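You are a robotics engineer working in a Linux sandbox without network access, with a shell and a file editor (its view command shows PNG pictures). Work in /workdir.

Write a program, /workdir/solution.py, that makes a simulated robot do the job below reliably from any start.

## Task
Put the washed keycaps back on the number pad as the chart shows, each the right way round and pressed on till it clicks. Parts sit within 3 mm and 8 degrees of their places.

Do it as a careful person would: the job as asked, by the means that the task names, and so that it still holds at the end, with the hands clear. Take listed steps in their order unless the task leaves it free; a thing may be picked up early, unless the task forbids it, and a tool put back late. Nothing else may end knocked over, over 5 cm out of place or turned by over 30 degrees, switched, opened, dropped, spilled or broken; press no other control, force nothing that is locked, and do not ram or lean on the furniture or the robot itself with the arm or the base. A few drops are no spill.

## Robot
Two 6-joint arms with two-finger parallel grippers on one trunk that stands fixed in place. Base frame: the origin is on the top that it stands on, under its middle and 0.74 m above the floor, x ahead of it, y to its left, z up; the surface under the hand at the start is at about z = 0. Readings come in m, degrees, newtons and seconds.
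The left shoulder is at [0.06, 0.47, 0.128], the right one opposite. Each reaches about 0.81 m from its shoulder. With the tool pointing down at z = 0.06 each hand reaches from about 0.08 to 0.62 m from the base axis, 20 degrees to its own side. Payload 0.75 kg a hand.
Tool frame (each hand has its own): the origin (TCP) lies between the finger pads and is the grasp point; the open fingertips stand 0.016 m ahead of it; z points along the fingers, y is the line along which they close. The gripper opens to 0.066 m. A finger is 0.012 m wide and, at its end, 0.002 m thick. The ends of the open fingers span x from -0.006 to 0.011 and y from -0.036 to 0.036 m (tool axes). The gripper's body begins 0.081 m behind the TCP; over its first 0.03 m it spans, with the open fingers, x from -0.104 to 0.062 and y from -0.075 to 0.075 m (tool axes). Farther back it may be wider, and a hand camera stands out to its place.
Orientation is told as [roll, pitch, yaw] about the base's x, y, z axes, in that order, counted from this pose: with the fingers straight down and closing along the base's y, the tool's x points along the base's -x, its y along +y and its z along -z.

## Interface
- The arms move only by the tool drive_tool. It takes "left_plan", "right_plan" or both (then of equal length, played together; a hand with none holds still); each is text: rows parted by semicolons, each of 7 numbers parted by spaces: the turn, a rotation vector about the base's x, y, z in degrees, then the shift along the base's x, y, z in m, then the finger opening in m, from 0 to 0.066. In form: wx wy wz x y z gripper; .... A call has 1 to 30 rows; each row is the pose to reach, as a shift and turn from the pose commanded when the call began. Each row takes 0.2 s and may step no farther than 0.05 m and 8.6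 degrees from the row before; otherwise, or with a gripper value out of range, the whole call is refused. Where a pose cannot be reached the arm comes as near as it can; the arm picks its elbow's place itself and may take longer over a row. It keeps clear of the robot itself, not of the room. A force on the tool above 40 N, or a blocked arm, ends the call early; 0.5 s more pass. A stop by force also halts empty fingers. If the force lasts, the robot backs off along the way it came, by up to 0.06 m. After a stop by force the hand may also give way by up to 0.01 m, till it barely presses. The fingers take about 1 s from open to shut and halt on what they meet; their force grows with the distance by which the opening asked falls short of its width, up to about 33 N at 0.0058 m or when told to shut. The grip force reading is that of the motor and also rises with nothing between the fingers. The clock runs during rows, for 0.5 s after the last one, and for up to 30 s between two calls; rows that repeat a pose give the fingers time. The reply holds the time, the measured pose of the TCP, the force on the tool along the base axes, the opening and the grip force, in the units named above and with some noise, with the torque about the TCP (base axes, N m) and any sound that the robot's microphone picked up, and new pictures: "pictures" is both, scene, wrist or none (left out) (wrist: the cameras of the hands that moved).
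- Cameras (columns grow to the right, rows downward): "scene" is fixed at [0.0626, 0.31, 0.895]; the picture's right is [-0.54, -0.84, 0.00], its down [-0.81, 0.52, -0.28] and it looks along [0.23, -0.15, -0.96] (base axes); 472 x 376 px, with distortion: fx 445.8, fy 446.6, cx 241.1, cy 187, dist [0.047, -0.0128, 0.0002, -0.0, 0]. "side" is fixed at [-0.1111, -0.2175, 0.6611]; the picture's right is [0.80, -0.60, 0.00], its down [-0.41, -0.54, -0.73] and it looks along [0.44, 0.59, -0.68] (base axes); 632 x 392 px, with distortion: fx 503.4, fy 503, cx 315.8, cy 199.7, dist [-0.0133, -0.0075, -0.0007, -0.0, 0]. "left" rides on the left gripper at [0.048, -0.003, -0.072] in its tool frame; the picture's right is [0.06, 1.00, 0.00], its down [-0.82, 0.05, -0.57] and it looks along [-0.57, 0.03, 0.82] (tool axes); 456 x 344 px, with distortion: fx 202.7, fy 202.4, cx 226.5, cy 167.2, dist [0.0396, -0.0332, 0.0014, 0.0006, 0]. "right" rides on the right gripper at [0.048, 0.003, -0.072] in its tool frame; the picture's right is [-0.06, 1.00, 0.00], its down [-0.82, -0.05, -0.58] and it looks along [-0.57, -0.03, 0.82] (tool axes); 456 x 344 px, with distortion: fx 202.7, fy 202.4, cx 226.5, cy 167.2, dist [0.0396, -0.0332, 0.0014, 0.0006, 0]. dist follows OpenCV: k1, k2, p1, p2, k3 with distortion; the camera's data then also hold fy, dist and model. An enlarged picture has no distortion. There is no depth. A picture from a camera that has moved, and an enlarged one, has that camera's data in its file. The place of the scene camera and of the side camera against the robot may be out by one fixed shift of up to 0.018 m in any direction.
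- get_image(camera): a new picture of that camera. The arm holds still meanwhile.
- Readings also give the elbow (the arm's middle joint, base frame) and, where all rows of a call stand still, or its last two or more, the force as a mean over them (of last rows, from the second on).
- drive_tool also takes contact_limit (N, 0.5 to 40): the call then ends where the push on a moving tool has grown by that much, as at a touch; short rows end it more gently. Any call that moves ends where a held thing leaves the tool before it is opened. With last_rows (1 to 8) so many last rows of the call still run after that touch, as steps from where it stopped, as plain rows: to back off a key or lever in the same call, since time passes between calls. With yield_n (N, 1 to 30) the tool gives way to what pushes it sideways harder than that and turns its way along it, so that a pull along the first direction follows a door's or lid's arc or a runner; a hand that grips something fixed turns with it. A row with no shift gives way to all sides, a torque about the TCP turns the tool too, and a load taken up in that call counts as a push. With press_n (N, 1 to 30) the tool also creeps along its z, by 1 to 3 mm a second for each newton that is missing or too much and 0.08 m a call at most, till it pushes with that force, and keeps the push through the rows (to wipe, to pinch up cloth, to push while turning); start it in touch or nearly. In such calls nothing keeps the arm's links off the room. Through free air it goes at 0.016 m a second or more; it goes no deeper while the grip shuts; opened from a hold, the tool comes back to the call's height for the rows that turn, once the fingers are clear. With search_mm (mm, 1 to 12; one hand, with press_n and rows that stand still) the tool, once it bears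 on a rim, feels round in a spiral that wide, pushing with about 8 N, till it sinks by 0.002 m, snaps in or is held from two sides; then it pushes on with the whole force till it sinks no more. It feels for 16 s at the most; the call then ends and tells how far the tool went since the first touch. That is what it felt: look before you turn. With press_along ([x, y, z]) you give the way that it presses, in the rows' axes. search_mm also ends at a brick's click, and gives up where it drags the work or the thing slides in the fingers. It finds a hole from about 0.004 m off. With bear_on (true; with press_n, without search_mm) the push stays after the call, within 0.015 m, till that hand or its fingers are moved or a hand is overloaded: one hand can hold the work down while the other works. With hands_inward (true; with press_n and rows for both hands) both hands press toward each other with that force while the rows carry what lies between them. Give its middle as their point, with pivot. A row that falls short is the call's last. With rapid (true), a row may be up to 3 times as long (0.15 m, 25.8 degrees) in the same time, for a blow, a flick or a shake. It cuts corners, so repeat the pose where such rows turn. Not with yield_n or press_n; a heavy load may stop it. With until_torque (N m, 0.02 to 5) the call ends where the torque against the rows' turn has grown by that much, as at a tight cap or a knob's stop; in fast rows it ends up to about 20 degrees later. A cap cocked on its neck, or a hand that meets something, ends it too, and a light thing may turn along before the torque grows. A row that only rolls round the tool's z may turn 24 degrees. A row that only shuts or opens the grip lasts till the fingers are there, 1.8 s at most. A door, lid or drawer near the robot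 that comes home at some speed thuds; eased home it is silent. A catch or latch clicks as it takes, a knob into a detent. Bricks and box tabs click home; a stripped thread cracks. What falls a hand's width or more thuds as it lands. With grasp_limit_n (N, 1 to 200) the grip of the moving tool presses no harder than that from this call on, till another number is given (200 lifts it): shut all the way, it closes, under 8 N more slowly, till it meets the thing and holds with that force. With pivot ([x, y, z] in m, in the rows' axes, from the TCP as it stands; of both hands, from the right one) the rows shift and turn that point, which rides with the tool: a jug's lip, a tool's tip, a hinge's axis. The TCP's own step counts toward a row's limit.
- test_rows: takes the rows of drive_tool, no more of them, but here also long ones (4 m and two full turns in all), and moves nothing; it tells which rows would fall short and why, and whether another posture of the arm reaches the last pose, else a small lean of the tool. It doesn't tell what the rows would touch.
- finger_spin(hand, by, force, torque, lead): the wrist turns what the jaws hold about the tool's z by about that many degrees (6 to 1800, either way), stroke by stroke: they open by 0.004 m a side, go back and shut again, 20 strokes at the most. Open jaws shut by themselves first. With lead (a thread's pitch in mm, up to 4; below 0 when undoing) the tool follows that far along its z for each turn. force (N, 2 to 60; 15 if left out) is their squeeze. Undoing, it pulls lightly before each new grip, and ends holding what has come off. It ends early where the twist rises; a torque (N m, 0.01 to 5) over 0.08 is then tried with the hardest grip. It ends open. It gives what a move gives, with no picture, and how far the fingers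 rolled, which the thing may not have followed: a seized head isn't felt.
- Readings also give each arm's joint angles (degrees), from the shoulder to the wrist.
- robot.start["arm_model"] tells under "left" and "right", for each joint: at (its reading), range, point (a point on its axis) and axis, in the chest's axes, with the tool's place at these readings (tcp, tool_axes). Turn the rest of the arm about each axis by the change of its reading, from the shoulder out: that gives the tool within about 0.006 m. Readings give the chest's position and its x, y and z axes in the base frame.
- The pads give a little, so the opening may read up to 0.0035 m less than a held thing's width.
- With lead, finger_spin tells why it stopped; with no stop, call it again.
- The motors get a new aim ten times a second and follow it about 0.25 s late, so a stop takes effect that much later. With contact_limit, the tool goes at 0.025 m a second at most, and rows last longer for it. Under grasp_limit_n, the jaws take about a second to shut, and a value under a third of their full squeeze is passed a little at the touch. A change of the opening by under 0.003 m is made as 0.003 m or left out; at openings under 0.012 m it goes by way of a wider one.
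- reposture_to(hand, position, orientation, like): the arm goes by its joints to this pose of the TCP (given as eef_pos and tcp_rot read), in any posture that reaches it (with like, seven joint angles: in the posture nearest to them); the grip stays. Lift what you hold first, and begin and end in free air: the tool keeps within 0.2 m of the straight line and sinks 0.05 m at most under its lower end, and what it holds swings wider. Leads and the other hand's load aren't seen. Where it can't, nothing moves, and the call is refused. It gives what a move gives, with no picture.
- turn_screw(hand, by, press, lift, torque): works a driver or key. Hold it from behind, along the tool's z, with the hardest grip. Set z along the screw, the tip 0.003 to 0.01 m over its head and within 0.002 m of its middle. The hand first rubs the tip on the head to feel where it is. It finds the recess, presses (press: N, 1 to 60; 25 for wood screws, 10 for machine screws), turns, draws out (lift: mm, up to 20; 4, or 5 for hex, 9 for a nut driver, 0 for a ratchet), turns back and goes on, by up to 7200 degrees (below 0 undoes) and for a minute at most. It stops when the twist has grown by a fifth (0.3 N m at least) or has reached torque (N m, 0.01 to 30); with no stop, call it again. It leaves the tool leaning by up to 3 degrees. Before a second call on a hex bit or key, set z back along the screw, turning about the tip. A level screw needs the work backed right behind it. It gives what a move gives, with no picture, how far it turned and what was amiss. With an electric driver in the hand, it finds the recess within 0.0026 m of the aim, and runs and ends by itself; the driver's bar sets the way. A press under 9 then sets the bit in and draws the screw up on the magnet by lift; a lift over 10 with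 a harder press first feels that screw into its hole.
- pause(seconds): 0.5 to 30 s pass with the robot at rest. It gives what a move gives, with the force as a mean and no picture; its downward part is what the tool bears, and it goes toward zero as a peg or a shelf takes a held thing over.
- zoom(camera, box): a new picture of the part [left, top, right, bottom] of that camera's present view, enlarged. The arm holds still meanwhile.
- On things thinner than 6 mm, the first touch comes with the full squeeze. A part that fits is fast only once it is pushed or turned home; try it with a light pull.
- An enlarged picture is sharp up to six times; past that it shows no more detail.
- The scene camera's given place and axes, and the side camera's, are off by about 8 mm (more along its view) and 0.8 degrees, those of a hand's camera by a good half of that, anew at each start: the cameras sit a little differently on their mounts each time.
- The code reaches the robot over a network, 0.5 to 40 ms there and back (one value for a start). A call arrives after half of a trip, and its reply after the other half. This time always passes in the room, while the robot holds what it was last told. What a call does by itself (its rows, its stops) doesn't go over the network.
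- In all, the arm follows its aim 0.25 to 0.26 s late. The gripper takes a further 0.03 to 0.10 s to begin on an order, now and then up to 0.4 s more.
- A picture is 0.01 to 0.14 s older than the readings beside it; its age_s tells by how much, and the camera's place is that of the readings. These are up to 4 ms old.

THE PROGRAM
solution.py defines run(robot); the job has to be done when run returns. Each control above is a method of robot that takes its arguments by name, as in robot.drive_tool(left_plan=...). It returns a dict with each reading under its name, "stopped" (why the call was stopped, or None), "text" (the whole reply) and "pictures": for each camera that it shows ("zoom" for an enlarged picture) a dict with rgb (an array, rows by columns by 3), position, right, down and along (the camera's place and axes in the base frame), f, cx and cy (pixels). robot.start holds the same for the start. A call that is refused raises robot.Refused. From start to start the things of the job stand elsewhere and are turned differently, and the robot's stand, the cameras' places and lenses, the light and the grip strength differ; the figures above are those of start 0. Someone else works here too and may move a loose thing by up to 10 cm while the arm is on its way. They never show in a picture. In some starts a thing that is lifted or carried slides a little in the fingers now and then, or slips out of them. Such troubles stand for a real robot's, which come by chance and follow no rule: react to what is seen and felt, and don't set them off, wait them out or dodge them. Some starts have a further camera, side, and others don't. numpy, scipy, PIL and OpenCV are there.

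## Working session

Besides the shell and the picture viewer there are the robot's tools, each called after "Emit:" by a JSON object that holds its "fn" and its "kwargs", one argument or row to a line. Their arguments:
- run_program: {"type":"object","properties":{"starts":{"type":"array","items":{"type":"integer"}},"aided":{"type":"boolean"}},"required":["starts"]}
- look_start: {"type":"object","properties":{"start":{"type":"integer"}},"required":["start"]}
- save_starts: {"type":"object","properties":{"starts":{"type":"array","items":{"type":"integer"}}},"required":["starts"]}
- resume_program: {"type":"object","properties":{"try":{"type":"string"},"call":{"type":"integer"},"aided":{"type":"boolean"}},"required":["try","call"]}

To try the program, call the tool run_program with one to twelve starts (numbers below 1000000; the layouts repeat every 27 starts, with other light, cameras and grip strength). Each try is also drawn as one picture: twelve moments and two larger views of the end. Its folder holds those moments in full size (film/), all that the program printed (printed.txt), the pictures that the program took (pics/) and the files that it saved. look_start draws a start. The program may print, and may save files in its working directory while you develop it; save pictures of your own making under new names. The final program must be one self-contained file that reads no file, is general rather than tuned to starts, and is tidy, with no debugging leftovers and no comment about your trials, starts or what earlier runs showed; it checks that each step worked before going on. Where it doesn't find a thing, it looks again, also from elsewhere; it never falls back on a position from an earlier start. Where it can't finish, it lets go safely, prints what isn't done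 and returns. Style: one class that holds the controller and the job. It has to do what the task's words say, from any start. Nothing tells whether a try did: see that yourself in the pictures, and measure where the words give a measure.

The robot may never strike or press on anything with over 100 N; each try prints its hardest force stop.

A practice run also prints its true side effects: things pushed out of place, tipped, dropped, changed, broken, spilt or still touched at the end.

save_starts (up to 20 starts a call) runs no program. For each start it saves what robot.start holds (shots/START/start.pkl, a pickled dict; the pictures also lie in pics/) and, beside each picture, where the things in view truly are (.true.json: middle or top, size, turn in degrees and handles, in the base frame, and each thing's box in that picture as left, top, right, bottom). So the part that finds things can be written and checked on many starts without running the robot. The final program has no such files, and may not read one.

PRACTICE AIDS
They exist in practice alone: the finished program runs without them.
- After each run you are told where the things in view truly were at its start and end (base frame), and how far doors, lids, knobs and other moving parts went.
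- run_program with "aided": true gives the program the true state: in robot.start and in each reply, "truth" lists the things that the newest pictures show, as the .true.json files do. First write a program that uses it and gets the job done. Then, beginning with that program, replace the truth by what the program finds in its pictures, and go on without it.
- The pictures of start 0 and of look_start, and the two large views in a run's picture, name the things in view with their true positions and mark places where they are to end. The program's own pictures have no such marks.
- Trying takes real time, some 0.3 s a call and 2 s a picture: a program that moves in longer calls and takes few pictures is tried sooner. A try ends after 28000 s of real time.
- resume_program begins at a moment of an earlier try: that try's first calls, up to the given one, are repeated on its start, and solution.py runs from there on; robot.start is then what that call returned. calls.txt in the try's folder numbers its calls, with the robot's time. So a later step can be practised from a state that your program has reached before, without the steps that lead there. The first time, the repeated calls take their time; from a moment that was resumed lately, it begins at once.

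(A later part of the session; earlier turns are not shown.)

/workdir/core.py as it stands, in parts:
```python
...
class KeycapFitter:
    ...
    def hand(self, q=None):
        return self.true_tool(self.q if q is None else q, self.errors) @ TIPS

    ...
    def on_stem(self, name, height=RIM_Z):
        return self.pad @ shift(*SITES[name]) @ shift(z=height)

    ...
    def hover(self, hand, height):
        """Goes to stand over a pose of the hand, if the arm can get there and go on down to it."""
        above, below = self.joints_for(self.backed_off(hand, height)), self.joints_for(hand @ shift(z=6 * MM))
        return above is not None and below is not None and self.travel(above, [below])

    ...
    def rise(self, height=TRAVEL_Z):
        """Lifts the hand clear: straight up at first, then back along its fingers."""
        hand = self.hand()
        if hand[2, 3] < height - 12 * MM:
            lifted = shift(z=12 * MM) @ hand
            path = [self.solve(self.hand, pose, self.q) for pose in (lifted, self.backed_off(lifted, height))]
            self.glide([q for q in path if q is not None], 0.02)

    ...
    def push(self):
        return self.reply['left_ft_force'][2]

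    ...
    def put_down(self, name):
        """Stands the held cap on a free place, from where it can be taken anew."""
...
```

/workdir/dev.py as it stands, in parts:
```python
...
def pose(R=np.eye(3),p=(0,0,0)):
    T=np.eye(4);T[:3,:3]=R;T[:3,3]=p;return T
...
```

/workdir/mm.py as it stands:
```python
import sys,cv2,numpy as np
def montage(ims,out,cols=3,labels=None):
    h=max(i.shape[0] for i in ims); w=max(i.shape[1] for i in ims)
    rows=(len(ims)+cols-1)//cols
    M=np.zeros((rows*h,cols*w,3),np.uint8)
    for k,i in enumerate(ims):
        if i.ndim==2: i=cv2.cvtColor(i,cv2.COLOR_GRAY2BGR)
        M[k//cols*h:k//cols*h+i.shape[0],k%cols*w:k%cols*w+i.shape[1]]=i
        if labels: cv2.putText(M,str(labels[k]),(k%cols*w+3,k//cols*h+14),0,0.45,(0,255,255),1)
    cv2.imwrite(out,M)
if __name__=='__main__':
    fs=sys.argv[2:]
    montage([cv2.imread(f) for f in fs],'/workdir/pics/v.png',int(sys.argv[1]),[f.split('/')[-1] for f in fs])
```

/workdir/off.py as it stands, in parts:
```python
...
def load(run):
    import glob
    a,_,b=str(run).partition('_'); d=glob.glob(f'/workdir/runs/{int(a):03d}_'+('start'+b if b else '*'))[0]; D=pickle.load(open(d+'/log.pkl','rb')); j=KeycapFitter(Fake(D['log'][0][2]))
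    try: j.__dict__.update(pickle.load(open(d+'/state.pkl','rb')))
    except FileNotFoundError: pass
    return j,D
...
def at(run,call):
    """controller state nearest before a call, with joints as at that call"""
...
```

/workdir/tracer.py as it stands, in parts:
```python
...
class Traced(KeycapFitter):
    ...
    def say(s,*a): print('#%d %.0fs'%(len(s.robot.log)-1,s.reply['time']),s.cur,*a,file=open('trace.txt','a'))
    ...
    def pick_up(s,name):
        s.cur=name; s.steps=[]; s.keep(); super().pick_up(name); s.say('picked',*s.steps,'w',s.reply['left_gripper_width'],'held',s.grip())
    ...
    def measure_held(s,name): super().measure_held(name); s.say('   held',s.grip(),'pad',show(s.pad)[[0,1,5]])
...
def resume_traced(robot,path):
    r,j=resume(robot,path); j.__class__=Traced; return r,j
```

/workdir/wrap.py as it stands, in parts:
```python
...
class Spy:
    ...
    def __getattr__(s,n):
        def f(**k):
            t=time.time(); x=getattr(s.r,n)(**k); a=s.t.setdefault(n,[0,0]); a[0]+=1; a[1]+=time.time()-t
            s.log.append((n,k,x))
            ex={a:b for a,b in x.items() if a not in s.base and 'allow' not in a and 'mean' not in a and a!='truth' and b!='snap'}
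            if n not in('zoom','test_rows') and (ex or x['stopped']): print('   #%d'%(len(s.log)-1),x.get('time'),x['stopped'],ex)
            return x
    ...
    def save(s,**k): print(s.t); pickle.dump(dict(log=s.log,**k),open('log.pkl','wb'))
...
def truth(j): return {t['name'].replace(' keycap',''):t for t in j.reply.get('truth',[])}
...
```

Emit:
{"fn": "run_program", "kwargs": {
  "starts": [4,5,6,7],
  "aided": true
}}

```text
start 4: the program crashed; ended at 159 s after 148 calls; force stops 0; side effects: none; picture: runs/021_start4/film.png
truly, at the start (base frame, m): number pad middle [0.255, 0.2, 0.011], turned -90.0 degrees; num keycap middle [0.182, 0.428, 0.006], turned 50.0 degrees; slash keycap middle [0.12, 0.244, 0.006], turned -91.0 degrees; star keycap middle [0.314, -0.03, 0.006], turned -65.0 degrees; minus keycap middle [0.106, 0.158, 0.006], turned -23.0 degrees; seven keycap middle [0.171, -0.016, 0.006], turned -165.0 degrees; eight keycap middle [0.17, 0.31, 0.006], turned -137.0 degrees; nine keycap middle [0.218, 0.293, 0.006], turned -137.0 degrees; plus keycap middle [0.358, 0.133, 0.006], turned 104.0 degrees; four keycap middle [0.321, 0.391, 0.006], turned -175.0 degrees; five keycap middle [0.221, 0.061, 0.006], turned -69.0 degrees; six keycap middle [0.323, 0.077, 0.006], turned -72.0 degrees; one keycap middle [0.271, 0.338, 0.006], turned 60.0 degrees; two keycap middle [0.145, 0.042, 0.006], turned 124.0 degrees; three keycap middle [0.283, 0.088, 0.006], turned -58.0 degrees; enter keycap middle [0.351, 0.336, 0.006], turned -84.0 degrees
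truly, at the end (base frame, m): number pad middle [0.255, 0.2, 0.011], turned -90.0 degrees; num keycap middle [0.191, 0.307, 0.008], turned 96.0 degrees; slash keycap middle [0.12, 0.244, 0.006], turned -91.0 degrees; star keycap middle [0.314, -0.03, 0.006], turned -65.0 degrees; minus keycap middle [0.106, 0.158, 0.006], turned -23.0 degrees; seven keycap middle [0.171, -0.016, 0.006], turned -165.0 degrees; eight keycap middle [0.169, 0.31, 0.006], turned -139.0 degrees; nine keycap middle [0.218, 0.293, 0.006], turned -137.0 degrees; plus keycap middle [0.358, 0.133, 0.006], turned 104.0 degrees; four keycap middle [0.321, 0.391, 0.006], turned -175.0 degrees; five keycap middle [0.221, 0.061, 0.006], turned -69.0 degrees; six keycap middle [0.323, 0.077, 0.006], turned -72.0 degrees; one keycap middle [0.271, 0.338, 0.006], turned 60.0 degrees; two keycap middle [0.145, 0.042, 0.006], turned 124.0 degrees; three keycap middle [0.283, 0.088, 0.006], turned -58.0 degrees; enter keycap middle [0.351, 0.336, 0.006], turned -84.0 degrees
ld thing left the tool; the commanded pose is now the measured one'}
{'test_rows': [31, 11.331915855407715], 'drive_tool': [66, 173.21213555335999], 'zoom': [51, 49.107531785964966]}
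Traceback (most recent call last):
  File "/workdir/core.py", line 1022, in fit
    self.seat(name)
    ~~~~~~~~~^^^^^^
  File "/workdir/tracer.py", line 22, in seat
    def seat(s,name): r=super().seat(name); s.say('   done pad',show(s.pad)[[0,1,5]]); return r
                        ~~~~~~~~~~~~^^^^^^
  File "/workdir/core.py", line 960, in seat
    raise RuntimeError('it does not click on')
RuntimeError: it does not click on

During handling of the above exception, another exception occurred:

Traceback (most recent call last):
  File "solution.py", line 21, in run
    for n in ['num','slash','star','minus','seven','eight']: j.fit(n)
                                                             ~~~~~^^^
  File "/workdir/core.py", line 1025, in fit
    self.free_hand(name)
    ~~~~~~~~~~~~~~^^^^^^
  File "/workdir/tracer.py", line 23, in free_hand
    def free_hand(s,name): s.say('TROUBLE',traceback.format_exc(limit=-2).replace('\n',' | ')[-400:]); super().free_hand(name)
                                                                                                       ~~~~~~~~~~~~~~~~~^^^^^^
  File "/workdir/core.py", line 1015, in free_hand
    self.put_down(name)
    ~~~~~~~~~~~~~^^^^^^
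  File "/workdir/core.py", line 999, in put_down
    if self.awkwardness(goal, TRAVEL_Z) < np.inf and self.hover(goal, TRAVEL_Z):
                                                     ~~~~~~~~~~^^^^^^^^^^^^^^^^
  File "/workdir/core.py", line 810, in hover
    return above is not None and below is not None and self.travel(above, [below])
                                                       ~~~~~~~~~~~^^^^^^^^^^^^^^^^
  File "/workdir/core.py", line 402, in travel
    self.glide(path)
    ~~~~~~~~~~^^^^^^
  File "/workdir/core.py", line 353, in glide
    self.send(corners[:1] + rows + rows[-1:])
    ~~~~~~~~~^^^^^^^^^^^^^^^^^^^^^^^^^^^^^^^^
  File "/workdir/core.py", line 331, in send
    raise RuntimeError(self.reply['stopped'] or 'a pose was out of reach')
RuntimeError: stopped in row 5 (left hand): the held thing left the tool; the commanded pose is now the measured one

start 5: the program ran to its end; ended at 919 s after 736 calls; force stops 0; side effects: none; picture: runs/021_start5/film.png
truly, at the start (base frame, m): number pad middle [0.305, 0.2, 0.011], turned -90.0 degrees; num keycap middle [0.043, 0.343, 0.006], turned 5.0 degrees; slash keycap middle [0.39, 0.304, 0.006], turned -85.0 degrees; star keycap middle [0.457, 0.06, 0.006], turned -150.0 degrees; minus keycap middle [0.17, 0.224, 0.006], turned -38.0 degrees; seven keycap middle [0.162, 0.086, 0.006], turned 177.0 degrees; eight keycap middle [0.279, 0.298, 0.006], turned -122.0 degrees; nine keycap middle [0.182, 0.341, 0.006], turned -118.0 degrees; plus keycap middle [0.463, 0.201, 0.006], turned -65.0 degrees; four keycap middle [0.22, 0.406, 0.006], turned -47.0 degrees; five keycap middle [0.234, 0.065, 0.006], turned 137.0 degrees; six keycap middle [0.339, 0.1, 0.006],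 turned 144.0 degrees; one keycap middle [0.289, 0.381, 0.006], turned 51.0 degrees; two keycap middle [0.125, -0.057, 0.006], turned -84.0 degrees; three keycap middle [0.27, 0.112, 0.006], turned -90.0 degrees; enter keycap middle [0.42, 0.246, 0.006], turned 95.0 degrees
truly, at the end (base frame, m): number pad middle [0.305, 0.2, 0.011], turned -89.0 degrees; num keycap middle [0.336, 0.229, 0.029], turned -89.0 degrees; slash keycap middle [0.366, 0.31, 0.008], turned -69.0 degrees; star keycap middle [0.337, 0.191, 0.029], turned -89.0 degrees; minus keycap middle [0.337, 0.172, 0.029], turned -90.0 degrees; seven keycap middle [0.317, 0.229, 0.029], turned -89.0 degrees; eight keycap middle [0.318, 0.21, 0.029], turned -89.0 degrees; nine keycap middle [0.292, 0.042, 0.008], turned -86.0 degrees; plus keycap middle [0.087, 0.17, 0.006], turned -66.0 degrees; four keycap middle [0.145, 0.182, 0.006], turned -51.0 degrees; five keycap middle [0.132, 0.198, 0.006], turned 136.0 degrees; six keycap middle [0.293, 0.165, 0.022], turned -178.0 degrees; one keycap middle [0.228, 0.389, 0.008], turned 8.0 degrees; two keycap middle [0.207, 0.179, 0.008], turned -26.0 degrees; three keycap middle [0.329, 0.084, 0.006], turned -114.0 degrees; enter keycap middle [0.333, 0.187, 0.041], turned 95.0 degrees
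   #136 136.2 stopped in row 6 (left hand): the held thing left the tool; the commanded pose is now the measured one {'stopped in row 6 (left hand)': 'the held thing left the tool; the commanded pose is now the measured one'}
Cap "slash" needs another try: stopped in row 6 (left hand): the held thing left the tool; the commanded pose is now the measured one
   #243 265.3 stopped in row 17 (left hand): the held thing left the tool; the commanded pose is now the measured one {'stopped in row 17 (left hand)': 'the held thing left the tool; the commanded pose is now the measured one'}
one stopped in row 17 (left hand): the held thing left the tool; the commanded pose is now the measured one
slash it is nowhere to be seen
{'test_rows': [149, 50.78297543525696], 'drive_tool': [345, 988.3749859333038], 'zoom': [242, 230.40372467041016]}

start 6: the program ran to its end; ended at 520 s after 434 calls; force stops 1, the hardest at 40 N; side effects: none; picture: runs/021_start6/film.png
truly, at the start (base frame, m): number pad middle [0.383, 0.212, 0.011], turned -88.0 degrees; num keycap middle [0.24, 0.308, 0.006], turned -36.0 degrees; slash keycap middle [0.266, 0.27, 0.006], turned -96.0 degrees; star keycap middle [0.421, 0.124, 0.006], turned -70.0 degrees; minus keycap middle [0.235, 0.183, 0.006], turned 91.0 degrees; seven keycap middle [0.209, 0.03, 0.006], turned -80.0 degrees; eight keycap middle [0.216, 0.231, 0.006], turned -95.0 degrees; nine keycap middle [0.117, 0.248, 0.006], turned -60.0 degrees; plus keycap middle [0.426, 0.059, 0.006], turned 109.0 degrees; four keycap middle [0.403, 0.342, 0.006], turned -153.0 degrees; five keycap middle [0.293, 0.148, 0.006], turned -76.0 degrees; six keycap middle [0.338, 0.046, 0.006], turned -49.0 degrees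; one keycap middle [0.32, 0.35, 0.006], turned 171.0 degrees; two keycap middle [0.158, 0.13, 0.006], turned 162.0 degrees; three keycap middle [0.277, 0.203, 0.006], turned 68.0 degrees; enter keycap middle [0.451, 0.376, 0.006], turned -46.0 degrees
truly, at the end (base frame, m): number pad middle [0.382, 0.213, 0.011], turned -87.0 degrees; num keycap middle [0.413, 0.244, 0.029], turned -87.0 degrees; slash keycap middle [0.414, 0.225, 0.029], turned -87.0 degrees; star keycap middle [0.415, 0.206, 0.029], turned -87.0 degrees; minus keycap middle [0.416, 0.187, 0.029], turned -87.0 degrees; seven keycap middle [0.393, 0.243, 0.029], turned -87.0 degrees; eight keycap middle [0.395, 0.224, 0.029], turned -87.0 degrees; nine keycap middle [0.251, 0.146, 0.006], turned -19.0 degrees; plus keycap middle [0.419, 0.184, 0.041], turned 112.0 degrees; four keycap middle [0.189, 0.227, 0.018], turned -153.0 degrees; five keycap middle [0.398, 0.187, 0.027], turned -84.0 degrees; six keycap middle [0.399, 0.223, 0.041], turned -49.0 degrees; one keycap middle [0.191, 0.226, 0.006], turned 169.0 degrees; two keycap middle [0.154, 0.113, 0.006], turned 162.0 degrees; three keycap middle [0.275, 0.19, 0.006], turned 68.0 degrees; enter keycap middle [0.481, 0.147, 0.008], turned 109.0 degrees
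ed in row 3 (left hand): the force on the tool passed its limit at 40 N (the readings are from after the stop); the commanded pose is now the measured one {'stops so far': '1, the hardest at 40 N', 'stopped in row 3 (left hand)': 'the force on the tool passed its limit at 40 N (the readings are from after the stop); the commanded pose is now the measured one'}
two stopped in row 3 (left hand): the force on the tool passed its limit at 40 N (the readings are from after the stop); the commanded pose is now the measured one
   #377 452.4 None {'stops so far': '1, the hardest at 40 N'}
   #378 454.9 None {'stops so far': '1, the hardest at 40 N'}
   #380 460.2 None {'stops so far': '1, the hardest at 40 N'}
   #382 462.1 None {'stops so far': '1, the hardest at 40 N'}
   #384 463.5 None {'stops so far': '1, the hardest at 40 N'}
   #385 464.6 None {'stops so far': '1, the hardest at 40 N'}
   #386 465.9 None {'stops so far': '1, the hardest at 40 N'}
   #387 468.4 None {'stops so far': '1, the hardest at 40 N'}
   #389 471.6 None {'stops so far': '1, the hardest at 40 N'}
   #390 473.1 None {'stops so far': '1, the hardest at 40 N'}
   #391 475.2 None {'stops so far': '1, the hardest at 40 N'}
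   #393 479.4 None {'stops so far': '1, the hardest at 40 N'}
   #395 481.4 None {'stops so far': '1, the hardest at 40 N'}
   #397 482.8 None {'stops so far': '1, the hardest at 40 N'}
   #398 484.1 None {'stops so far': '1, the hardest at 40 N'}
   #399 485.4 None {'stops so far': '1, the hardest at 40 N'}
   #400 487.9 None {'stops so far': '1, the hardest at 40 N'}
   #402 490.3 None {'stops so far': '1, the hardest at 40 N'}
   #403 491.8 None {'stops so far': '1, the hardest at 40 N'}
   #404 494.1 None {'stops so far': '1, the hardest at 40 N'}
   #406 496.3 None {'stops so far': '1, the hardest at 40 N'}
   #409 498.4 None {'stops so far': '1, the hardest at 40 N'}
   #412 500.8 None {'stops so far': '1, the hardest at 40 N'}
   #415 503.1 None {'stops so far': '1, the hardest at 40 N'}
   #418 505.4 None {'stops so far': '1, the hardest at 40 N'}
   #421 508.6 None {'stops so far': '1, the hardest at 40 N'}
   #424 510.9 None {'stops so far': '1, the hardest at 40 N'}
   #427 513.9 None {'stops so far': '1, the hardest at 40 N'}
   #430 517.9 None {'stops so far': '1, the hardest at 40 N'}
   #433 520.2 None {'stops so far': '1, the hardest at 40 N'}
{'drive_tool': [251, 612.756201505661], 'test_rows': [75, 26.942744731903076], 'zoom': [108, 98.27226400375366]}

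start 7: the program crashed; ended at 376 s after 319 calls; force stops 0; side effects: none; picture: runs/021_start7/film.png
truly, at the start (base frame, m): number pad middle [0.255, 0.25, 0.011], turned -90.0 degrees; num keycap middle [0.043, 0.339, 0.006], turned 140.0 degrees; slash keycap middle [0.23, 0.342, 0.006], turned -108.0 degrees; star keycap middle [0.317, 0.159, 0.006], turned -126.0 degrees; minus keycap middle [0.046, 0.242, 0.006], turned 3.0 degrees; seven keycap middle [0.074, 0.176, 0.006], turned 107.0 degrees; eight keycap middle [0.164, 0.282, 0.006], turned 10.0 degrees; nine keycap middle [0.176, 0.41, 0.006], turned -101.0 degrees; plus keycap middle [0.402, 0.201, 0.006], turned 118.0 degrees; four keycap middle [0.222, 0.482, 0.006], turned -109.0 degrees; five keycap middle [0.288, 0.1, 0.006], turned -7.0 degrees; six keycap middle [0.249, 0.174, 0.006], turned 155.0 degrees; one keycap middle [0.393, 0.269, 0.006], turned -14.0 degrees; two keycap middle [0.066, 0.038, 0.006], turned -100.0 degrees; three keycap middle [0.093, 0.254, 0.006], turned -130.0 degrees; enter keycap middle [0.36, 0.352, 0.006], turned -156.0 degrees
truly, at the end (base frame, m): number pad middle [0.253, 0.251, 0.011], turned -90.0 degrees; num keycap middle [0.071, 0.293, 0.006], turned 154.0 degrees; slash keycap middle [0.285, 0.26, 0.029], turned -90.0 degrees; star keycap middle [0.285, 0.241, 0.029], turned -90.0 degrees; minus keycap middle [0.285, 0.222, 0.029], turned -90.0 degrees; seven keycap middle [0.265, 0.279, 0.029], turned -90.0 degrees; eight keycap middle [0.266, 0.26, 0.029], turned -89.0 degrees; nine keycap middle [0.137, 0.185, 0.008], turned 79.0 degrees; plus keycap middle [0.124, 0.144, 0.006], turned 118.0 degrees; four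 keycap middle [0.222, 0.482, 0.006], turned -109.0 degrees; five keycap middle [0.288, 0.1, 0.006], turned -7.0 degrees; six keycap middle [0.225, 0.159, 0.006], turned 91.0 degrees; one keycap middle [0.393, 0.269, 0.006], turned -14.0 degrees; two keycap middle [0.066, 0.038, 0.006], turned -100.0 degrees; three keycap middle [0.096, 0.256, 0.006], turned -130.0 degrees; enter keycap middle [0.237, 0.233, 0.029], turned -167.0 degrees
^^^^
  File "/workdir/core.py", line 846, in pick_up
    if self.lower(goal, 0)[2] < 0.6 * MM:
       ~~~~~~~~~~^^^^^^^^^
  File "/workdir/tracer.py", line 10, in lower
    m=super().lower(goal,gap,*a); s.steps.append('%.1f:(%.1f %.1f %.1f)%.0fN'%(gap/MM,*m/MM,s.push())); return m
  File "/workdir/core.py", line 371, in lower
    self.nudge(np.linalg.solve(self.jacobian(self.q + self.errors[:6], hand[:3, 3] - self.errors[6:9]), miss),
    ~~~~~~~~~~^^^^^^^^^^^^^^^^^^^^^^^^^^^^^^^^^^^^^^^^^^^^^^^^^^^^^^^^^^^^^^^^^^^^^^^^^^^^^^^^^^^^^^^^^^^^^^^^
               2 + int(norm(miss[:3]) / (5 * MM)))
               ^^^^^^^^^^^^^^^^^^^^^^^^^^^^^^^^^^^
  File "/workdir/tracer.py", line 19, in nudge
    super().nudge(*a)
    ~~~~~~~~~~~~~^^^^
  File "/workdir/core.py", line 365, in nudge
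    self.send([self.aim + change * share for share in np.r_[np.arange(1, rows + 1) / rows, 1]])
    ~~~~~~~~~^^^^^^^^^^^^^^^^^^^^^^^^^^^^^^^^^^^^^^^^^^^^^^^^^^^^^^^^^^^^^^^^^^^^^^^^^^^^^^^^^^
  File "/workdir/core.py", line 331, in send
    raise RuntimeError(self.reply['stopped'] or 'a pose was out of reach')
RuntimeError: a pose was out of reach

During handling of the above exception, another exception occurred:

Traceback (most recent call last):
  File "solution.py", line 35, in run
    except (RuntimeError,r.Refused) as e: print(n,e); j.free_hand(n)
                                                      ~~~~~~~~~~~^^^
  File "/workdir/tracer.py", line 23, in free_hand
    def free_hand(s,name): s.say('TROUBLE',traceback.format_exc(limit=-2).replace('\n',' | ')[-400:]); super().free_hand(name)
                                                                                                       ~~~~~~~~~~~~~~~~~^^^^^^
  File "/workdir/core.py", line 1013, in free_hand
    self.rise(PAD_VIEW_Z)
    ~~~~~~~~~^^^^^^^^^^^^
  File "/workdir/core.py", line 881, in rise
    self.glide([q for q in path if q is not None], 0.02)
    ~~~~~~~~~~^^^^^^^^^^^^^^^^^^^^^^^^^^^^^^^^^^^^^^^^^^
  File "/workdir/core.py", line 353, in glide
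    self.send(corners[:1] + rows + rows[-1:])
    ~~~~~~~~~^^^^^^^^^^^^^^^^^^^^^^^^^^^^^^^^
  File "/workdir/core.py", line 331, in send
    raise RuntimeError(self.reply['stopped'] or 'a pose was out of reach')
RuntimeError: a pose was out of reach
```

```bash
cd /workdir; sed -i "s/and a!='truth' and b!='snap'}/and a!='truth' and b!='snap' and not a.startswith('stop')}/; s/print('   #%d'%(len(s.log)-1),x.get('time'),x\['stopped'\],ex)/print('   #%d'%(len(s.log)-1),x.get('time'),str(x['stopped'])[:75],str(ex)[:300],file=open('trace.txt','a'))/" wrap.py; cat > tr.sh <<'E'
sed 's/TROUBLE.*\(RuntimeError\|Refused\)/TROUBLE/; s/array//g; s/  */ /g; s/; the commanded pose.*//' /workdir/runs/$1/trace.txt
E
sh tr.sh 021_start4 | cut -c1-260; for s in 5 6 7; do echo == $s; sh tr.sh 021_start$s | grep -E "dropped|TROUBLE|^ #|False" | cut -c1-330; done
```

```text
#98 92s 17 found
#107 106s num picked 4.0:(0.3 1.0 4.5)1N 0.0:(0.5 0.8 -0.5)1N w 0.0152 held (([-0.4, 0. , -3.2, -0. , 40.3, 0.1]), -1)
#113 114s num held (([-0.1, -0.3, -4.1, -0.5, 40.3, 1.4]), -1) pad [245.84 202.11 -90.38]
#118 120s num slip True 11.5:(0.2 0.6 11.8)2N 6.5:(-0.2 1.0 6.5)1N 2.8:(1.2 0.6 1.8)2N 1.6:(0.4 0.5 1.4)0N -2.4:(-0.5 -0.1 -1.3)2N
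#123 127s num press False 34.4[-2 1 18] 34.4[ 2 0 20] 33.4[ 3 -2 27] 33.2[ 3 -2 28] 34.0[2 0 2]
#129 133s num held (([-1.3, -0.3, -6.7, -0.4, 40.3, 1.1]), -1) pad [246.1 202.32 -90.41]
#134 139s num slip False 11.5:(-0.9 0.0 10.6)1N 6.5:(-0.0 -2.6 8.0)2N 2.8:(0.2 -2.2 2.7)2N 1.6:(0.0 -0.5 1.4)5N -2.4:(0.0 -0.6 1.4)14N
#140 146s num held (([-1.3, -0.3, -6.8, -0.4, 40.3, 1.1]), -1) pad [245.91 202.5 -90.45]
#144 151s num slip False 11.5:(0.9 0.7 12.0)0N 6.5:(0.4 -0.5 7.3)1N 2.8:(0.4 -0.8 3.0)2N -2.4:(0.3 -1.0 1.5)15N
#145 153s num TROUBLE: it does not click on | 
== 5
#136 136s slash TROUBLE: stopped in row 6 (left hand): the held thing left the tool
#243 265s one TROUBLE: stopped in row 17 (left hand): the held thing left the tool
#258 288s nine dropped False 0.065 [303. 175. -6.] ([0.292, 0.042, 0.008], 100)
#602 750s slash TROUBLE: it is nowhere to be seen | 
#616 773s plus dropped True 0.06 [ 86. 169. -6.] ([0.087, 0.17, 0.006], 0)
#629 790s three dropped False 0.065 [273. 165. -6.] ([0.329, 0.084, 0.006], 180)
#642 809s enter dropped False 0.065 [331. 186. -6.] ([0.333, 0.187, 0.041], 0)
#667 836s five dropped True 0.06 [141. 196. -6.] ([0.132, 0.198, 0.006], 0)
#680 853s six dropped False 0.078 [287. 182. -6.] ([0.293, 0.165, 0.022], 0)
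#695 875s two dropped False 0.065 [259. 181. -6.] ([0.207, 0.179, 0.008], 100)
#724 909s four dropped True 0.06 [140. 179. -6.] ([0.145, 0.182, 0.006], 0)
== 6
#289 342s one dropped True 0.06 [191. 226. -6.] ([0.191, 0.226, 0.006], 0)
#301 359s six dropped False 0.078 [398. 224. -6.] ([0.399, 0.223, 0.041], 0)
#310 368s three TROUBLE: stopped in row 5 (left hand): the held thing left the tool
#325 390s four dropped True 0.06 [186. 225. -6.] ([0.189, 0.227, 0.018], 0)
#338 408s five dropped False 0.078 [406. 195. -6.] ([0.398, 0.187, 0.027], 65)
#352 429s enter dropped False 0.055 [420. 184. -6.] ([0.481, 0.147, 0.008], 100)
#376 451s two TROUBLE: stopped in row 3 (left hand): the force on the tool passed its limit at 40 N (the readings are from after the stop)
#391 475s nine dropped False 0.078 [341. 181. -6.] ([0.251, 0.146, 0.006], 0)
#404 494s plus dropped False 0.055 [416. 184. -6.] ([0.419, 0.184, 0.041], 1)
== 7
#105 104s num TROUBLE: stopped in row 7 (left hand): the held thing left the tool
#244 279s nine dropped True 0.06 [124. 191. -6.] ([0.137, 0.185, 0.008], 100)
#256 296s num TROUBLE: stopped in row 6 (left hand): the held thing left the tool
#271 318s enter dropped False 0.065 [231. 243. -6.] ([0.237, 0.233, 0.029], 20)
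#296 346s plus dropped True 0.06 [120. 146. -6.] ([0.124, 0.144, 0.006], 0)
#309 362s six dropped False 0.055 [255. 215. -6.] ([0.225, 0.159, 0.006], 180)
#318 375s two TROUBLE: a pose was out of reach | 
```

```bash
cd /workdir && cat > ls_.py <<'E'
from off import *
run,n,a,b=sys.argv[1],sys.argv[2],int(sys.argv[3]),int(sys.argv[4])
for k in range(a,b+1):
    j,D=at(run,k); f,arg,x=D['log'][k]
    if f=='drive_tool':
        t=[t for t in x.get('truth',[]) if t['name'].startswith(n+' k')]; h=j.hand()
        print(k,len(arg['left_plan'].split(';')),x['time'],(h[:3,3]/MM).round(1),'tilt %.0f'%(np.arccos(-h[2,2])/DEG),(j.q/DEG).round().astype(int),np.round(x['left_ft_force']).astype(int),x['left_gripper_width'],t and [t[0][q] for q in('centre','yaw','tilt')],x.get('heard',''),str(x['stopped'] or '')[:17])
    elif f=='test_rows' and 'short' in x['text']: print(k,x['text'][:200])
E
python3 ls_.py 21_4 num 104 134 | sed 's/  */ /g'; echo; python3 ls_.py 21_7 num 102 106| sed 's/  */ /g'; python3 ls_.py 21_7 num 254 257| sed 's/  */ /g'; echo;  python3 ls_.py 21_5 slash 133 137| sed 's/  */ /g';python3 ls_.py 21_5 one 240 244| sed 's/  */ /g'; python3 ls_.py 21_6 three 308 311| sed 's/  */ /g'; echo; python3 ls_.py 21_6 two 368 378| sed 's/  */ /g'; echo; python3 ls_.py 21_7 two 309 319| sed 's/  */ /g'
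```

```text
104 4 100.8 [181.3 432.4 13.7] tilt 40 [ 31 6 139 -8 75 -3] [0 0 1] 0.026 [[0.182, 0.428, 0.006], 50.0, 0] 
105 3 101.9 [181.5 432.1 8.7] tilt 40 [ 31 7 139 -8 73 -3] [1 0 1] 0.026 [[0.182, 0.428, 0.006], 50.0, 0] 
106 2 103.0 [181.1 432. 8.6] tilt 40 [ 31 7 139 -8 73 -3] [0 0 1] 0.0152 [[0.182, 0.429, 0.006], 48.0, 0] 
107 10 105.6 [209.7 409. 59.7] tilt 40 [ 32 4 129 -7 87 -4] [ 0 0 -2] 0.0152 [[0.211, 0.406, 0.057], 48.0, 0] 
109 14 109.0 [267.6 235.5 95.6] tilt 6 [ 54 -2 116 -8 67 -40] [ 3 -3 1] 0.0152 [[0.27, 0.232, 0.094], -10.0, 36] 
110 14 112.3 [246.5 231.2 76.5] tilt 40 [ 80 -8 138 -52 54 -66] [ 1 -4 -1] 0.0152 [[0.25, 0.229, 0.074], -91.0, 1] 
112 8 114.5 [282.7 231.5 48. ] tilt 40 [ 72 -1 138 -60 45 -63] [ 0 -1 2] 0.0152 [[0.286, 0.229, 0.046], -91.0, 1] 
114 3 115.7 [284.3 231.4 46. ] tilt 40 [ 72 -1 138 -61 45 -61] [0 0 2] 0.0152 [[0.287, 0.229, 0.044], -91.0, 0] 
115 4 117.1 [284. 231.8 40.7] tilt 40 [ 72 0 138 -61 45 -60] [ 0 -1 1] 0.0152 [[0.287, 0.229, 0.038], -90.0, 0] 
116 3 118.2 [285.4 231.3 36. ] tilt 40 [ 72 1 138 -62 44 -58] [-1 0 2] 0.0152 [[0.288, 0.229, 0.034], -90.0, 0] 
117 3 119.4 [284.6 231.2 35.6] tilt 40 [ 72 1 138 -62 44 -58] [0 0 0] 0.0152 [[0.287, 0.229, 0.033], -90.0, 0] 
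118 3 120.5 [283.7 230.7 32.9] tilt 40 [ 72 2 138 -63 44 -57] [ 1 -1 2] 0.0152 [[0.287, 0.228, 0.031], -90.0, 0] 
119 4 121.8 [283.7 230.9 30.3] tilt 40 [ 72 2 139 -63 44 -57] [-2 1 18] 0.0152 [[0.286, 0.228, 0.029], -90.0, 6] 
120 4 123.2 [283.6 230.8 30.3] tilt 40 [ 72 2 139 -63 44 -57] [ 2 0 20] 0.0152 [[0.286, 0.228, 0.029], -90.0, 6] 
121 4 124.5 [283.3 230.7 29.3] tilt 40 [ 72 2 139 -63 43 -57] [ 3 -2 27] 0.0156 [[0.286, 0.228, 0.029], -90.0, 7] 
122 4 125.9 [283.2 230.7 29.1] tilt 40 [ 72 2 139 -63 43 -57] [ 3 -2 28] 0.0156 [[0.286, 0.228, 0.029], -90.0, 8] 
123 3 127.0 [283.7 231.2 29.9] tilt 40 [ 72 2 139 -63 44 -57] [2 0 2] 0.0156 [[0.287, 0.229, 0.03], -90.0, 8] 
124 10 129.5 [254.3 228.9 81.1] tilt 41 [ 79 -7 137 -53 54 -65] [ 1 0 -3] 0.0156 [[0.257, 0.226, 0.081], -90.0, 8] 
126 5 131.1 [247.1 234. 76.9] tilt 40 [ 80 -8 138 -53 55 -64] [ 1 -1 -1] 0.0156 [[0.25, 0.231, 0.076], -89.0, 8] 
128 8 133.3 [283.9 232.4 46.3] tilt 40 [ 72 -1 138 -60 45 -62] [1 1 0] 0.0156 [[0.287, 0.23, 0.046], -90.0, 8] 
130 3 134.5 [284.8 230.9 42.1] tilt 40 [ 72 0 138 -60 45 -61] [0 1 1] 0.0156 [[0.287, 0.229, 0.042], -90.0, 8] 
131 3 135.7 [285.7 228.4 39.6] tilt 40 [ 72 1 138 -62 44 -59] [ 0 -1 2] 0.0156 [[0.288, 0.226, 0.039], -90.0, 8] 
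132 4 137.0 [285.9 228.8 34.3] tilt 40 [ 72 2 138 -63 44 -58] [ 0 -1 2] 0.0156 [[0.289, 0.227, 0.034], -90.0, 8] 
133 3 138.2 [285.8 230.5 33. ] tilt 40 [ 72 2 139 -64 43 -57] [-2 -1 5] 0.0156 [[0.289, 0.228, 0.033], -90.0, 8] 
134 3 139.3 [285.8 230.4 33. ] tilt 41 [ 72 2 139 -64 43 -57] [-6 4 14] 0.0156 [[0.289, 0.228, 0.033], -90.0, 9] 

102 2 100.0 [ 43.7 339.2 8. ] tilt 30 [113 -2 145 -9 66 -10] [-1 -2 7] 0.0142 [[0.043, 0.34, 0.006], 140.0, 0] 
103 10 102.6 [ 29.1 323.1 59.9] tilt 30 [115 -7 137 -8 80 -11] [ 1 0 -2] 0.0142 [[0.028, 0.324, 0.058], 139.0, 0] 
105 21 104.5 [ 74.4 272. 64.7] tilt 29 [ 88 0 126 -1 82 1] [0 3 0] 0.0 [[0.074, 0.247, 0.006], -141.0, 1] stopped in row 7 
106 8 106.6 [ 74.6 270.1 75.7] tilt 29 [ 88 0 124 -1 85 1] [ 0 -1 -2] 0.0 [[0.073, 0.247, 0.006], -141.0, 0] 
254 10 294.1 [ 63.3 239.8 58.7] tilt 21 [102 -3 129 -13 72 -31] [ 0 0 -2] 0.0142 [[0.062, 0.24, 0.057], -140.0, 1] 
256 12 295.7 [143.6 222. 57.8] tilt 19 [ 85 -2 127 -17 68 -45] [0 2 1] 0.0 [[0.071, 0.293, 0.006], 154.0, 0] stopped in row 6 
257 2 296.8 [143.8 221.4 57.9] tilt 19 [ 85 -2 127 -17 67 -45] [0 0 0] 0.004 [[0.071, 0.293, 0.006], 154.0, 0] 

133 2 131.9 [391.4 301.3 6.6] tilt 0 [ 25 15 113 4 54 -56] [ 1 -1 3] 0.0143 [[0.389, 0.304, 0.006], -85.0, 0] 
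134 10 134.4 [391.5 302.3 56.5] tilt 1 [ 25 10 108 4 64 -56] [ 0 0 -2] 0.0143 [[0.389, 0.305, 0.056], -85.0, 1] 
136 8 136.2 [345.4 211.9 77.1] tilt 0 [ 40 9 104 4 67 -45] [ 0 0 -1] 0.0 [[0.367, 0.312, 0.008], -56.0, 101] stopped in row 6 
240 2 258.8 [289.5 377.6 6.5] tilt 0 [ 19 -6 140 4 47 164] [0 0 3] 0.0139 [[0.289, 0.381, 0.006], 51.0, 0] 
241 10 261.3 [289.6 378.8 59.3] tilt 1 [ 18 -13 135 4 60 163] [ 0 0 -2] 0.0139 [[0.289, 0.383, 0.058], 51.0, 1] 
243 17 265.3 [253.2 289.1 60. ] tilt 1 [ 40 -10 132 3 59 63] [-2 1 -1] 0.0 [[0.221, 0.391, 0.011], -14.0, 103] stopped in row 17
244 2 266.4 [253.3 289.1 60.1] tilt 1 [ 40 -10 132 3 59 62] [-2 0 1] 0.004 [[0.226, 0.391, 0.008], 9.0, 100] 
308 3 365.8 [281. 200.2 4.9] tilt 0 [ 49 10 119 3 50 25] [0 1 1] 0.026 [[0.277, 0.203, 0.006], 68.0, 0] 
309 2 366.9 [281.2 200.4 4.7] tilt 0 [ 49 11 119 3 50 25] [0 0 0] 0.0155 [[0.277, 0.204, 0.006], 69.0, 0] 
310 10 368.2 [282.7 198.6 19.9] tilt 0 [ 49 9 117 3 53 25] [ 0 1 -3] 0.0 [[0.275, 0.19, 0.006], 68.0, 0] stopped in row 5 
311 2 369.1 [282.6 198.6 19.9] tilt 0 [ 49 9 117 3 53 25] [0 0 0] 0.004 [[0.275, 0.19, 0.006], 68.0, 0] 

369 15 444.6 [162.4 131.1 58.9] tilt 1 [ 74 4 115 2 60 -127] [ 1 -4 1] 0.0262 [[0.158, 0.13, 0.006], 162.0, 0] 
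371 7 446.5 [161. 125.6 20.9] tilt 0 [ 74 9 117 3 53 -127] [0 0 1] 0.0262 [[0.158, 0.13, 0.006], 162.0, 0] 
373 4 447.9 [160.8 125.7 12.5] tilt 0 [ 74 10 118 3 51 -126] [ 0 -1 2] 0.0262 [[0.158, 0.13, 0.006], 162.0, 0] 
374 4 449.2 [161.1 125.4 7.1] tilt 0 [ 74 11 118 3 50 -126] [-1 -2 2] 0.0262 [[0.158, 0.13, 0.006], 162.0, 0] 
375 2 450.3 [161.1 125.4 6.8] tilt 0 [ 74 11 118 3 50 -126] [ 0 -1 7] 0.0143 [[0.158, 0.13, 0.006], 163.0, 1] 
376 10 451.3 [161.8 121.9 12.4] tilt 1 [ 74 10 118 3 51 -126] [0 1 1] 0.0 [[0.155, 0.115, 0.006], 163.0, 0] stopped in row 3 
377 2 452.4 [161.7 122.1 12.2] tilt 1 [ 74 10 118 3 51 -126] [0 1 1] 0.004 [[0.154, 0.113, 0.006], 162.0, 0] 
378 10 454.9 [161.6 122.1 73.4] tilt 2 [ 74 3 114 3 60 -126] [ 0 0 -2] 0.004 [[0.154, 0.113, 0.006], 162.0, 0] 

309 9 362.2 [255.3 198.9 97.9] tilt 1 [ 55 0 112 0 68 -58] [ 0 0 -2] 0.0257 [[0.066, 0.038, 0.006], -100.0, 0] 
311 15 365.9 [166.1 109.4 75. ] tilt 10 [ 72 3 115 3 53 62] [ 0 -1 2] 0.0257 [[0.066, 0.038, 0.006], -100.0, 0] 
312 14 369.2 [73.7 54.2 63. ] tilt 20 [ 86 5 117 8 39 162] [0 0 2] 0.0257 [[0.066, 0.038, 0.006], -100.0, 0] 
314 8 371.4 [66.9 40.7 19.1] tilt 20 [ 87 12 117 7 31 164] [0 0 2] 0.0257 [[0.066, 0.038, 0.006], -100.0, 0] 
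316 4 372.7 [67. 39.5 11.7] tilt 19 [ 87 13 117 7 30 164] [1 2 0] 0.0257 [[0.066, 0.038, 0.006], -100.0, 0] 
317 3 373.8 [66.8 39.2 10.9] tilt 20 [ 87 13 117 7 30 164] [-1 2 1] 0.0257 [[0.066, 0.038, 0.006], -100.0, 0] 
318 3 374.8 [66.8 39.1 10.9] tilt 20 [ 87 13 117 7 30 164] [1 1 1] 0.0257 [[0.066, 0.038, 0.006], -100.0, 0] 
319 10 375.5 [66.8 39. 10.9] tilt 20 [ 87 13 117 7 30 164] [-1 1 2] 0.0257 [[0.066, 0.038, 0.006], -100.0, 0] 
```

```bash
cd /workdir && python3 - <<'E'
import pickle
for s,a,b in((7,101,106),(6,308,311),(5,132,137)):
    D=pickle.load(open(f'runs/021_start{s}/log.pkl','rb')); pickle.dump([(f,k) for f,k,x in D['log'][a+1:b]],open(f'rep{s}.pkl','wb'))
E
cat > solution.py <<'E'
import pickle
def run(robot):
    for f,k in pickle.load(open('/workdir/rep7.pkl','rb')):
        if f=='drive_tool':
            x=robot.drive_tool(grasp_limit_n=12,**k); t=[t for t in x['truth'] if t['name'].startswith('num k')]
            print(x['time'],x['left_eef_pos'],x['left_gripper_width'],x['left_grip_force'],str(x['stopped'])[:60],t and [t[0][q] for q in('centre','yaw','tilt')])
E
```

```text
(no output)
```

Emit:
{"fn": "resume_program", "kwargs": {
  "try": "021_start7",
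  "call": 101,
  "aided": true
}}

```text
start 7: the program ran to its end; ended at 108 s after 3 calls; force stops 0; side effects: wj key num is still touched; picture: runs/022_start7/film.png
truly, at the start (base frame, m): number pad middle [0.255, 0.25, 0.011], turned -90.0 degrees; num keycap middle [0.043, 0.339, 0.006], turned 140.0 degrees; slash keycap middle [0.23, 0.342, 0.006], turned -108.0 degrees; star keycap middle [0.317, 0.159, 0.006], turned -126.0 degrees; minus keycap middle [0.046, 0.242, 0.006], turned 3.0 degrees; seven keycap middle [0.074, 0.176, 0.006], turned 107.0 degrees; eight keycap middle [0.164, 0.282, 0.006], turned 10.0 degrees; nine keycap middle [0.176, 0.41, 0.006], turned -101.0 degrees; plus keycap middle [0.402, 0.201, 0.006], turned 118.0 degrees; four keycap middle [0.222, 0.482, 0.006], turned -109.0 degrees; five keycap middle [0.288, 0.1, 0.006], turned -7.0 degrees; six keycap middle [0.249, 0.174, 0.006], turned 155.0 degrees; one keycap middle [0.393, 0.269, 0.006], turned -14.0 degrees; two keycap middle [0.066, 0.038, 0.006], turned -100.0 degrees; three keycap middle [0.093, 0.254, 0.006], turned -130.0 degrees; enter keycap middle [0.36, 0.352, 0.006], turned -156.0 degrees
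truly, at the end (base frame, m): number pad middle [0.255, 0.25, 0.011], turned -90.0 degrees; num keycap middle [0.312, 0.281, 0.069], turned -89.0 degrees; slash keycap middle [0.23, 0.342, 0.006], turned -108.0 degrees; star keycap middle [0.317, 0.159, 0.006], turned -126.0 degrees; minus keycap middle [0.046, 0.242, 0.006], turned 3.0 degrees; seven keycap middle [0.074, 0.176, 0.006], turned 107.0 degrees; eight keycap middle [0.164, 0.282, 0.006], turned 10.0 degrees; nine keycap middle [0.176, 0.41, 0.006], turned -101.0 degrees; plus keycap middle [0.402, 0.201, 0.006], turned 118.0 degrees; four keycap middle [0.222, 0.482, 0.006], turned -109.0 degrees; five keycap middle [0.288, 0.1, 0.006], turned -7.0 degrees; six keycap middle [0.249, 0.174, 0.006], turned 155.0 degrees; one keycap middle [0.393, 0.269, 0.006], turned -14.0 degrees; two keycap middle [0.066, 0.038, 0.006], turned -100.0 degrees; three keycap middle [0.093, 0.254, 0.006], turned -130.0 degrees; enter keycap middle [0.36, 0.352, 0.006], turned -156.0 degrees
100.6 [0.0342, 0.3326, 0.0179] 0.0158 10.6 None [[0.043, 0.34, 0.006], 140.0, 0]
103.1 [0.0186, 0.316, 0.0691] 0.0158 10.0 None [[0.028, 0.324, 0.058], 140.0, 0]
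107.9 [0.3217, 0.2797, 0.0851] 0.0139 10.0 None [[0.312, 0.281, 0.069], -89.0, 4]
```

```bash
cd /workdir && cat > solution.py <<'E'
import sys; sys.path.insert(0,'/workdir')
from tracer import *
def run(robot):
    r,j=resume_traced(robot,'/workdir/runs/021_start7/state%d.pkl'%93)
    send=j.send
    def tsend(aims):
        try: send(aims)
        finally:
            t=truth(j).get(j.cur)
            if j.opening==0 and t: j.say(j.reply['left_gripper_width'],j.reply['left_grip_force'],'F',j.push(),(j.hand()[:3,3]/MM).round(),((np.array(t['centre'])-j.hand()[:3,3])/MM).round(1),t['tilt'])
    j.send=tsend
    core.GRIP_DEPTH=9*MM
    robot.drive_tool(left_plan='0 0 0 0 0 0 0.066',grasp_limit_n=12)
    for n in ['num','num','slash','star','minus','seven','eight']:
        try:
            j.pick_up(n); home=j.hand()@j.held
            j.hover(j.on_stem(n)@inv(j.held),PAD_VIEW_Z); j.measure_held(n); j.put_down(n)
        except RuntimeError as e: j.say(e); j.held=None; j.rise()
    r.save(V=j.V)
E
ls runs/021_start7/state*
```

```text
runs/021_start7/state106.pkl
runs/021_start7/state130.pkl
runs/021_start7/state154.pkl
runs/021_start7/state181.pkl
runs/021_start7/state205.pkl
runs/021_start7/state230.pkl
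runs/021_start7/state244.pkl
runs/021_start7/state258.pkl
runs/021_start7/state283.pkl
runs/021_start7/state296.pkl
runs/021_start7/state309.pkl
runs/021_start7/state93.pkl
```

Emit:
{"fn": "resume_program", "kwargs": {
  "try": "021_start7",
  "call": 93,
  "aided": true
}}

```text
start 7: the program crashed; ended at 88 s after 1 calls; force stops 0; side effects: none; picture: runs/023_start7/film.png
truly, at the start (base frame, m): number pad middle [0.255, 0.25, 0.011], turned -90.0 degrees; num keycap middle [0.043, 0.339, 0.006], turned 140.0 degrees; slash keycap middle [0.23, 0.342, 0.006], turned -108.0 degrees; star keycap middle [0.317, 0.159, 0.006], turned -126.0 degrees; minus keycap middle [0.046, 0.242, 0.006], turned 3.0 degrees; seven keycap middle [0.074, 0.176, 0.006], turned 107.0 degrees; eight keycap middle [0.164, 0.282, 0.006], turned 10.0 degrees; nine keycap middle [0.176, 0.41, 0.006], turned -101.0 degrees; plus keycap middle [0.402, 0.201, 0.006], turned 118.0 degrees; four keycap middle [0.222, 0.482, 0.006], turned -109.0 degrees; five keycap middle [0.288, 0.1, 0.006], turned -7.0 degrees; six keycap middle [0.249, 0.174, 0.006], turned 155.0 degrees; one keycap middle [0.393, 0.269, 0.006], turned -14.0 degrees; two keycap middle [0.066, 0.038, 0.006], turned -100.0 degrees; three keycap middle [0.093, 0.254, 0.006], turned -130.0 degrees; enter keycap middle [0.36, 0.352, 0.006], turned -156.0 degrees
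truly, at the end (base frame, m): number pad middle [0.255, 0.25, 0.011], turned -90.0 degrees; num keycap middle [0.043, 0.339, 0.006], turned 140.0 degrees; slash keycap middle [0.23, 0.342, 0.006], turned -108.0 degrees; star keycap middle [0.317, 0.159, 0.006], turned -126.0 degrees; minus keycap middle [0.046, 0.242, 0.006], turned 3.0 degrees; seven keycap middle [0.074, 0.176, 0.006], turned 107.0 degrees; eight keycap middle [0.164, 0.282, 0.006], turned 10.0 degrees; nine keycap middle [0.176, 0.41, 0.006], turned -101.0 degrees; plus keycap middle [0.402, 0.201, 0.006], turned 118.0 degrees; four keycap middle [0.222, 0.482, 0.006], turned -109.0 degrees; five keycap middle [0.288, 0.1, 0.006], turned -7.0 degrees; six keycap middle [0.249, 0.174, 0.006], turned 155.0 degrees; one keycap middle [0.393, 0.269, 0.006], turned -14.0 degrees; two keycap middle [0.066, 0.038, 0.006], turned -100.0 degrees; three keycap middle [0.093, 0.254, 0.006], turned -130.0 degrees; enter keycap middle [0.36, 0.352, 0.006], turned -156.0 degrees
Traceback (most recent call last):
  File "solution.py", line 16, in run
    j.pick_up(n); home=j.hand()@j.held
    ~~~~~~~~~^^^
  File "/workdir/tracer.py", line 12, in pick_up
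    s.cur=name; s.steps=[]; s.keep(); super().pick_up(name); s.say('picked',*s.steps,'w',s.reply['left_gripper_width'],'held',s.grip())
                            ~~~~~~^^
  File "/workdir/tracer.py", line 24, in keep
    def keep(s): pickle.dump({k:v for k,v in state(s).items() if k not in('faces',)},open(f'state{len(s.robot.log)-1}.pkl','wb'))
                 ~~~~~~~~~~~^^^^^^^^^^^^^^^^^^^^^^^^^^^^^^^^^^^^^^^^^^^^^^^^^^^^^^^^^^^^^^^^^^^^^^^^^^^^^^^^^^^^^^^^^^^^^^^^^^^^^
AttributeError: Can't get local object 'run.<locals>.tsend'
```

```bash
cd /workdir && sh tr.sh 023_start7 | grep -v picked | cut -c1-120
```

```text
sed: can't read /workdir/runs/023_start7/trace.txt: No such file or directory
```

```bash
cd /workdir && sed -i "s/    j.send=tsend/    j.send=tsend; j.keep=lambda:None/" solution.py
```

```text
(no output)
```

Emit:
{"fn": "resume_program", "kwargs": {
  "try": "021_start7",
  "call": 93,
  "aided": true
}}

```text
start 7: the program ran to its end; ended at 312 s after 139 calls; force stops 0; side effects: none; picture: runs/024_start7/film.png
truly, at the start (base frame, m): number pad middle [0.255, 0.25, 0.011], turned -90.0 degrees; num keycap middle [0.043, 0.339, 0.006], turned 140.0 degrees; slash keycap middle [0.23, 0.342, 0.006], turned -108.0 degrees; star keycap middle [0.317, 0.159, 0.006], turned -126.0 degrees; minus keycap middle [0.046, 0.242, 0.006], turned 3.0 degrees; seven keycap middle [0.074, 0.176, 0.006], turned 107.0 degrees; eight keycap middle [0.164, 0.282, 0.006], turned 10.0 degrees; nine keycap middle [0.176, 0.41, 0.006], turned -101.0 degrees; plus keycap middle [0.402, 0.201, 0.006], turned 118.0 degrees; four keycap middle [0.222, 0.482, 0.006], turned -109.0 degrees; five keycap middle [0.288, 0.1, 0.006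], turned -7.0 degrees; six keycap middle [0.249, 0.174, 0.006], turned 155.0 degrees; one keycap middle [0.393, 0.269, 0.006], turned -14.0 degrees; two keycap middle [0.066, 0.038, 0.006], turned -100.0 degrees; three keycap middle [0.093, 0.254, 0.006], turned -130.0 degrees; enter keycap middle [0.36, 0.352, 0.006], turned -156.0 degrees
truly, at the end (base frame, m): number pad middle [0.255, 0.25, 0.011], turned -90.0 degrees; num keycap middle [0.207, 0.122, 0.006], turned 0.0 degrees; slash keycap middle [0.141, 0.161, 0.006], turned 61.0 degrees; star keycap middle [0.323, 0.144, 0.006], turned 0.0 degrees; minus keycap middle [0.192, 0.158, 0.006], turned 0.0 degrees; seven keycap middle [0.255, 0.1, 0.006], turned 0.0 degrees; eight keycap middle [0.23, 0.079, 0.008], turned -138.0 degrees; nine keycap middle [0.176, 0.41, 0.006], turned -101.0 degrees; plus keycap middle [0.402, 0.201, 0.006], turned 118.0 degrees; four keycap middle [0.222, 0.482, 0.006], turned -109.0 degrees; five keycap middle [0.288, 0.1, 0.006], turned -7.0 degrees; six keycap middle [0.249, 0.174, 0.006], turned 155.0 degrees; one keycap middle [0.393, 0.269, 0.006], turned -14.0 degrees; two keycap middle [0.066, 0.038, 0.006], turned -100.0 degrees; three keycap middle [0.093, 0.254, 0.006], turned -130.0 degrees; enter keycap middle [0.36, 0.352, 0.006], turned -156.0 degrees
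{'test_rows': [21, 7.880869626998901], 'drive_tool': [96, 294.014404296875], 'zoom': [21, 19.530863046646118]}
```

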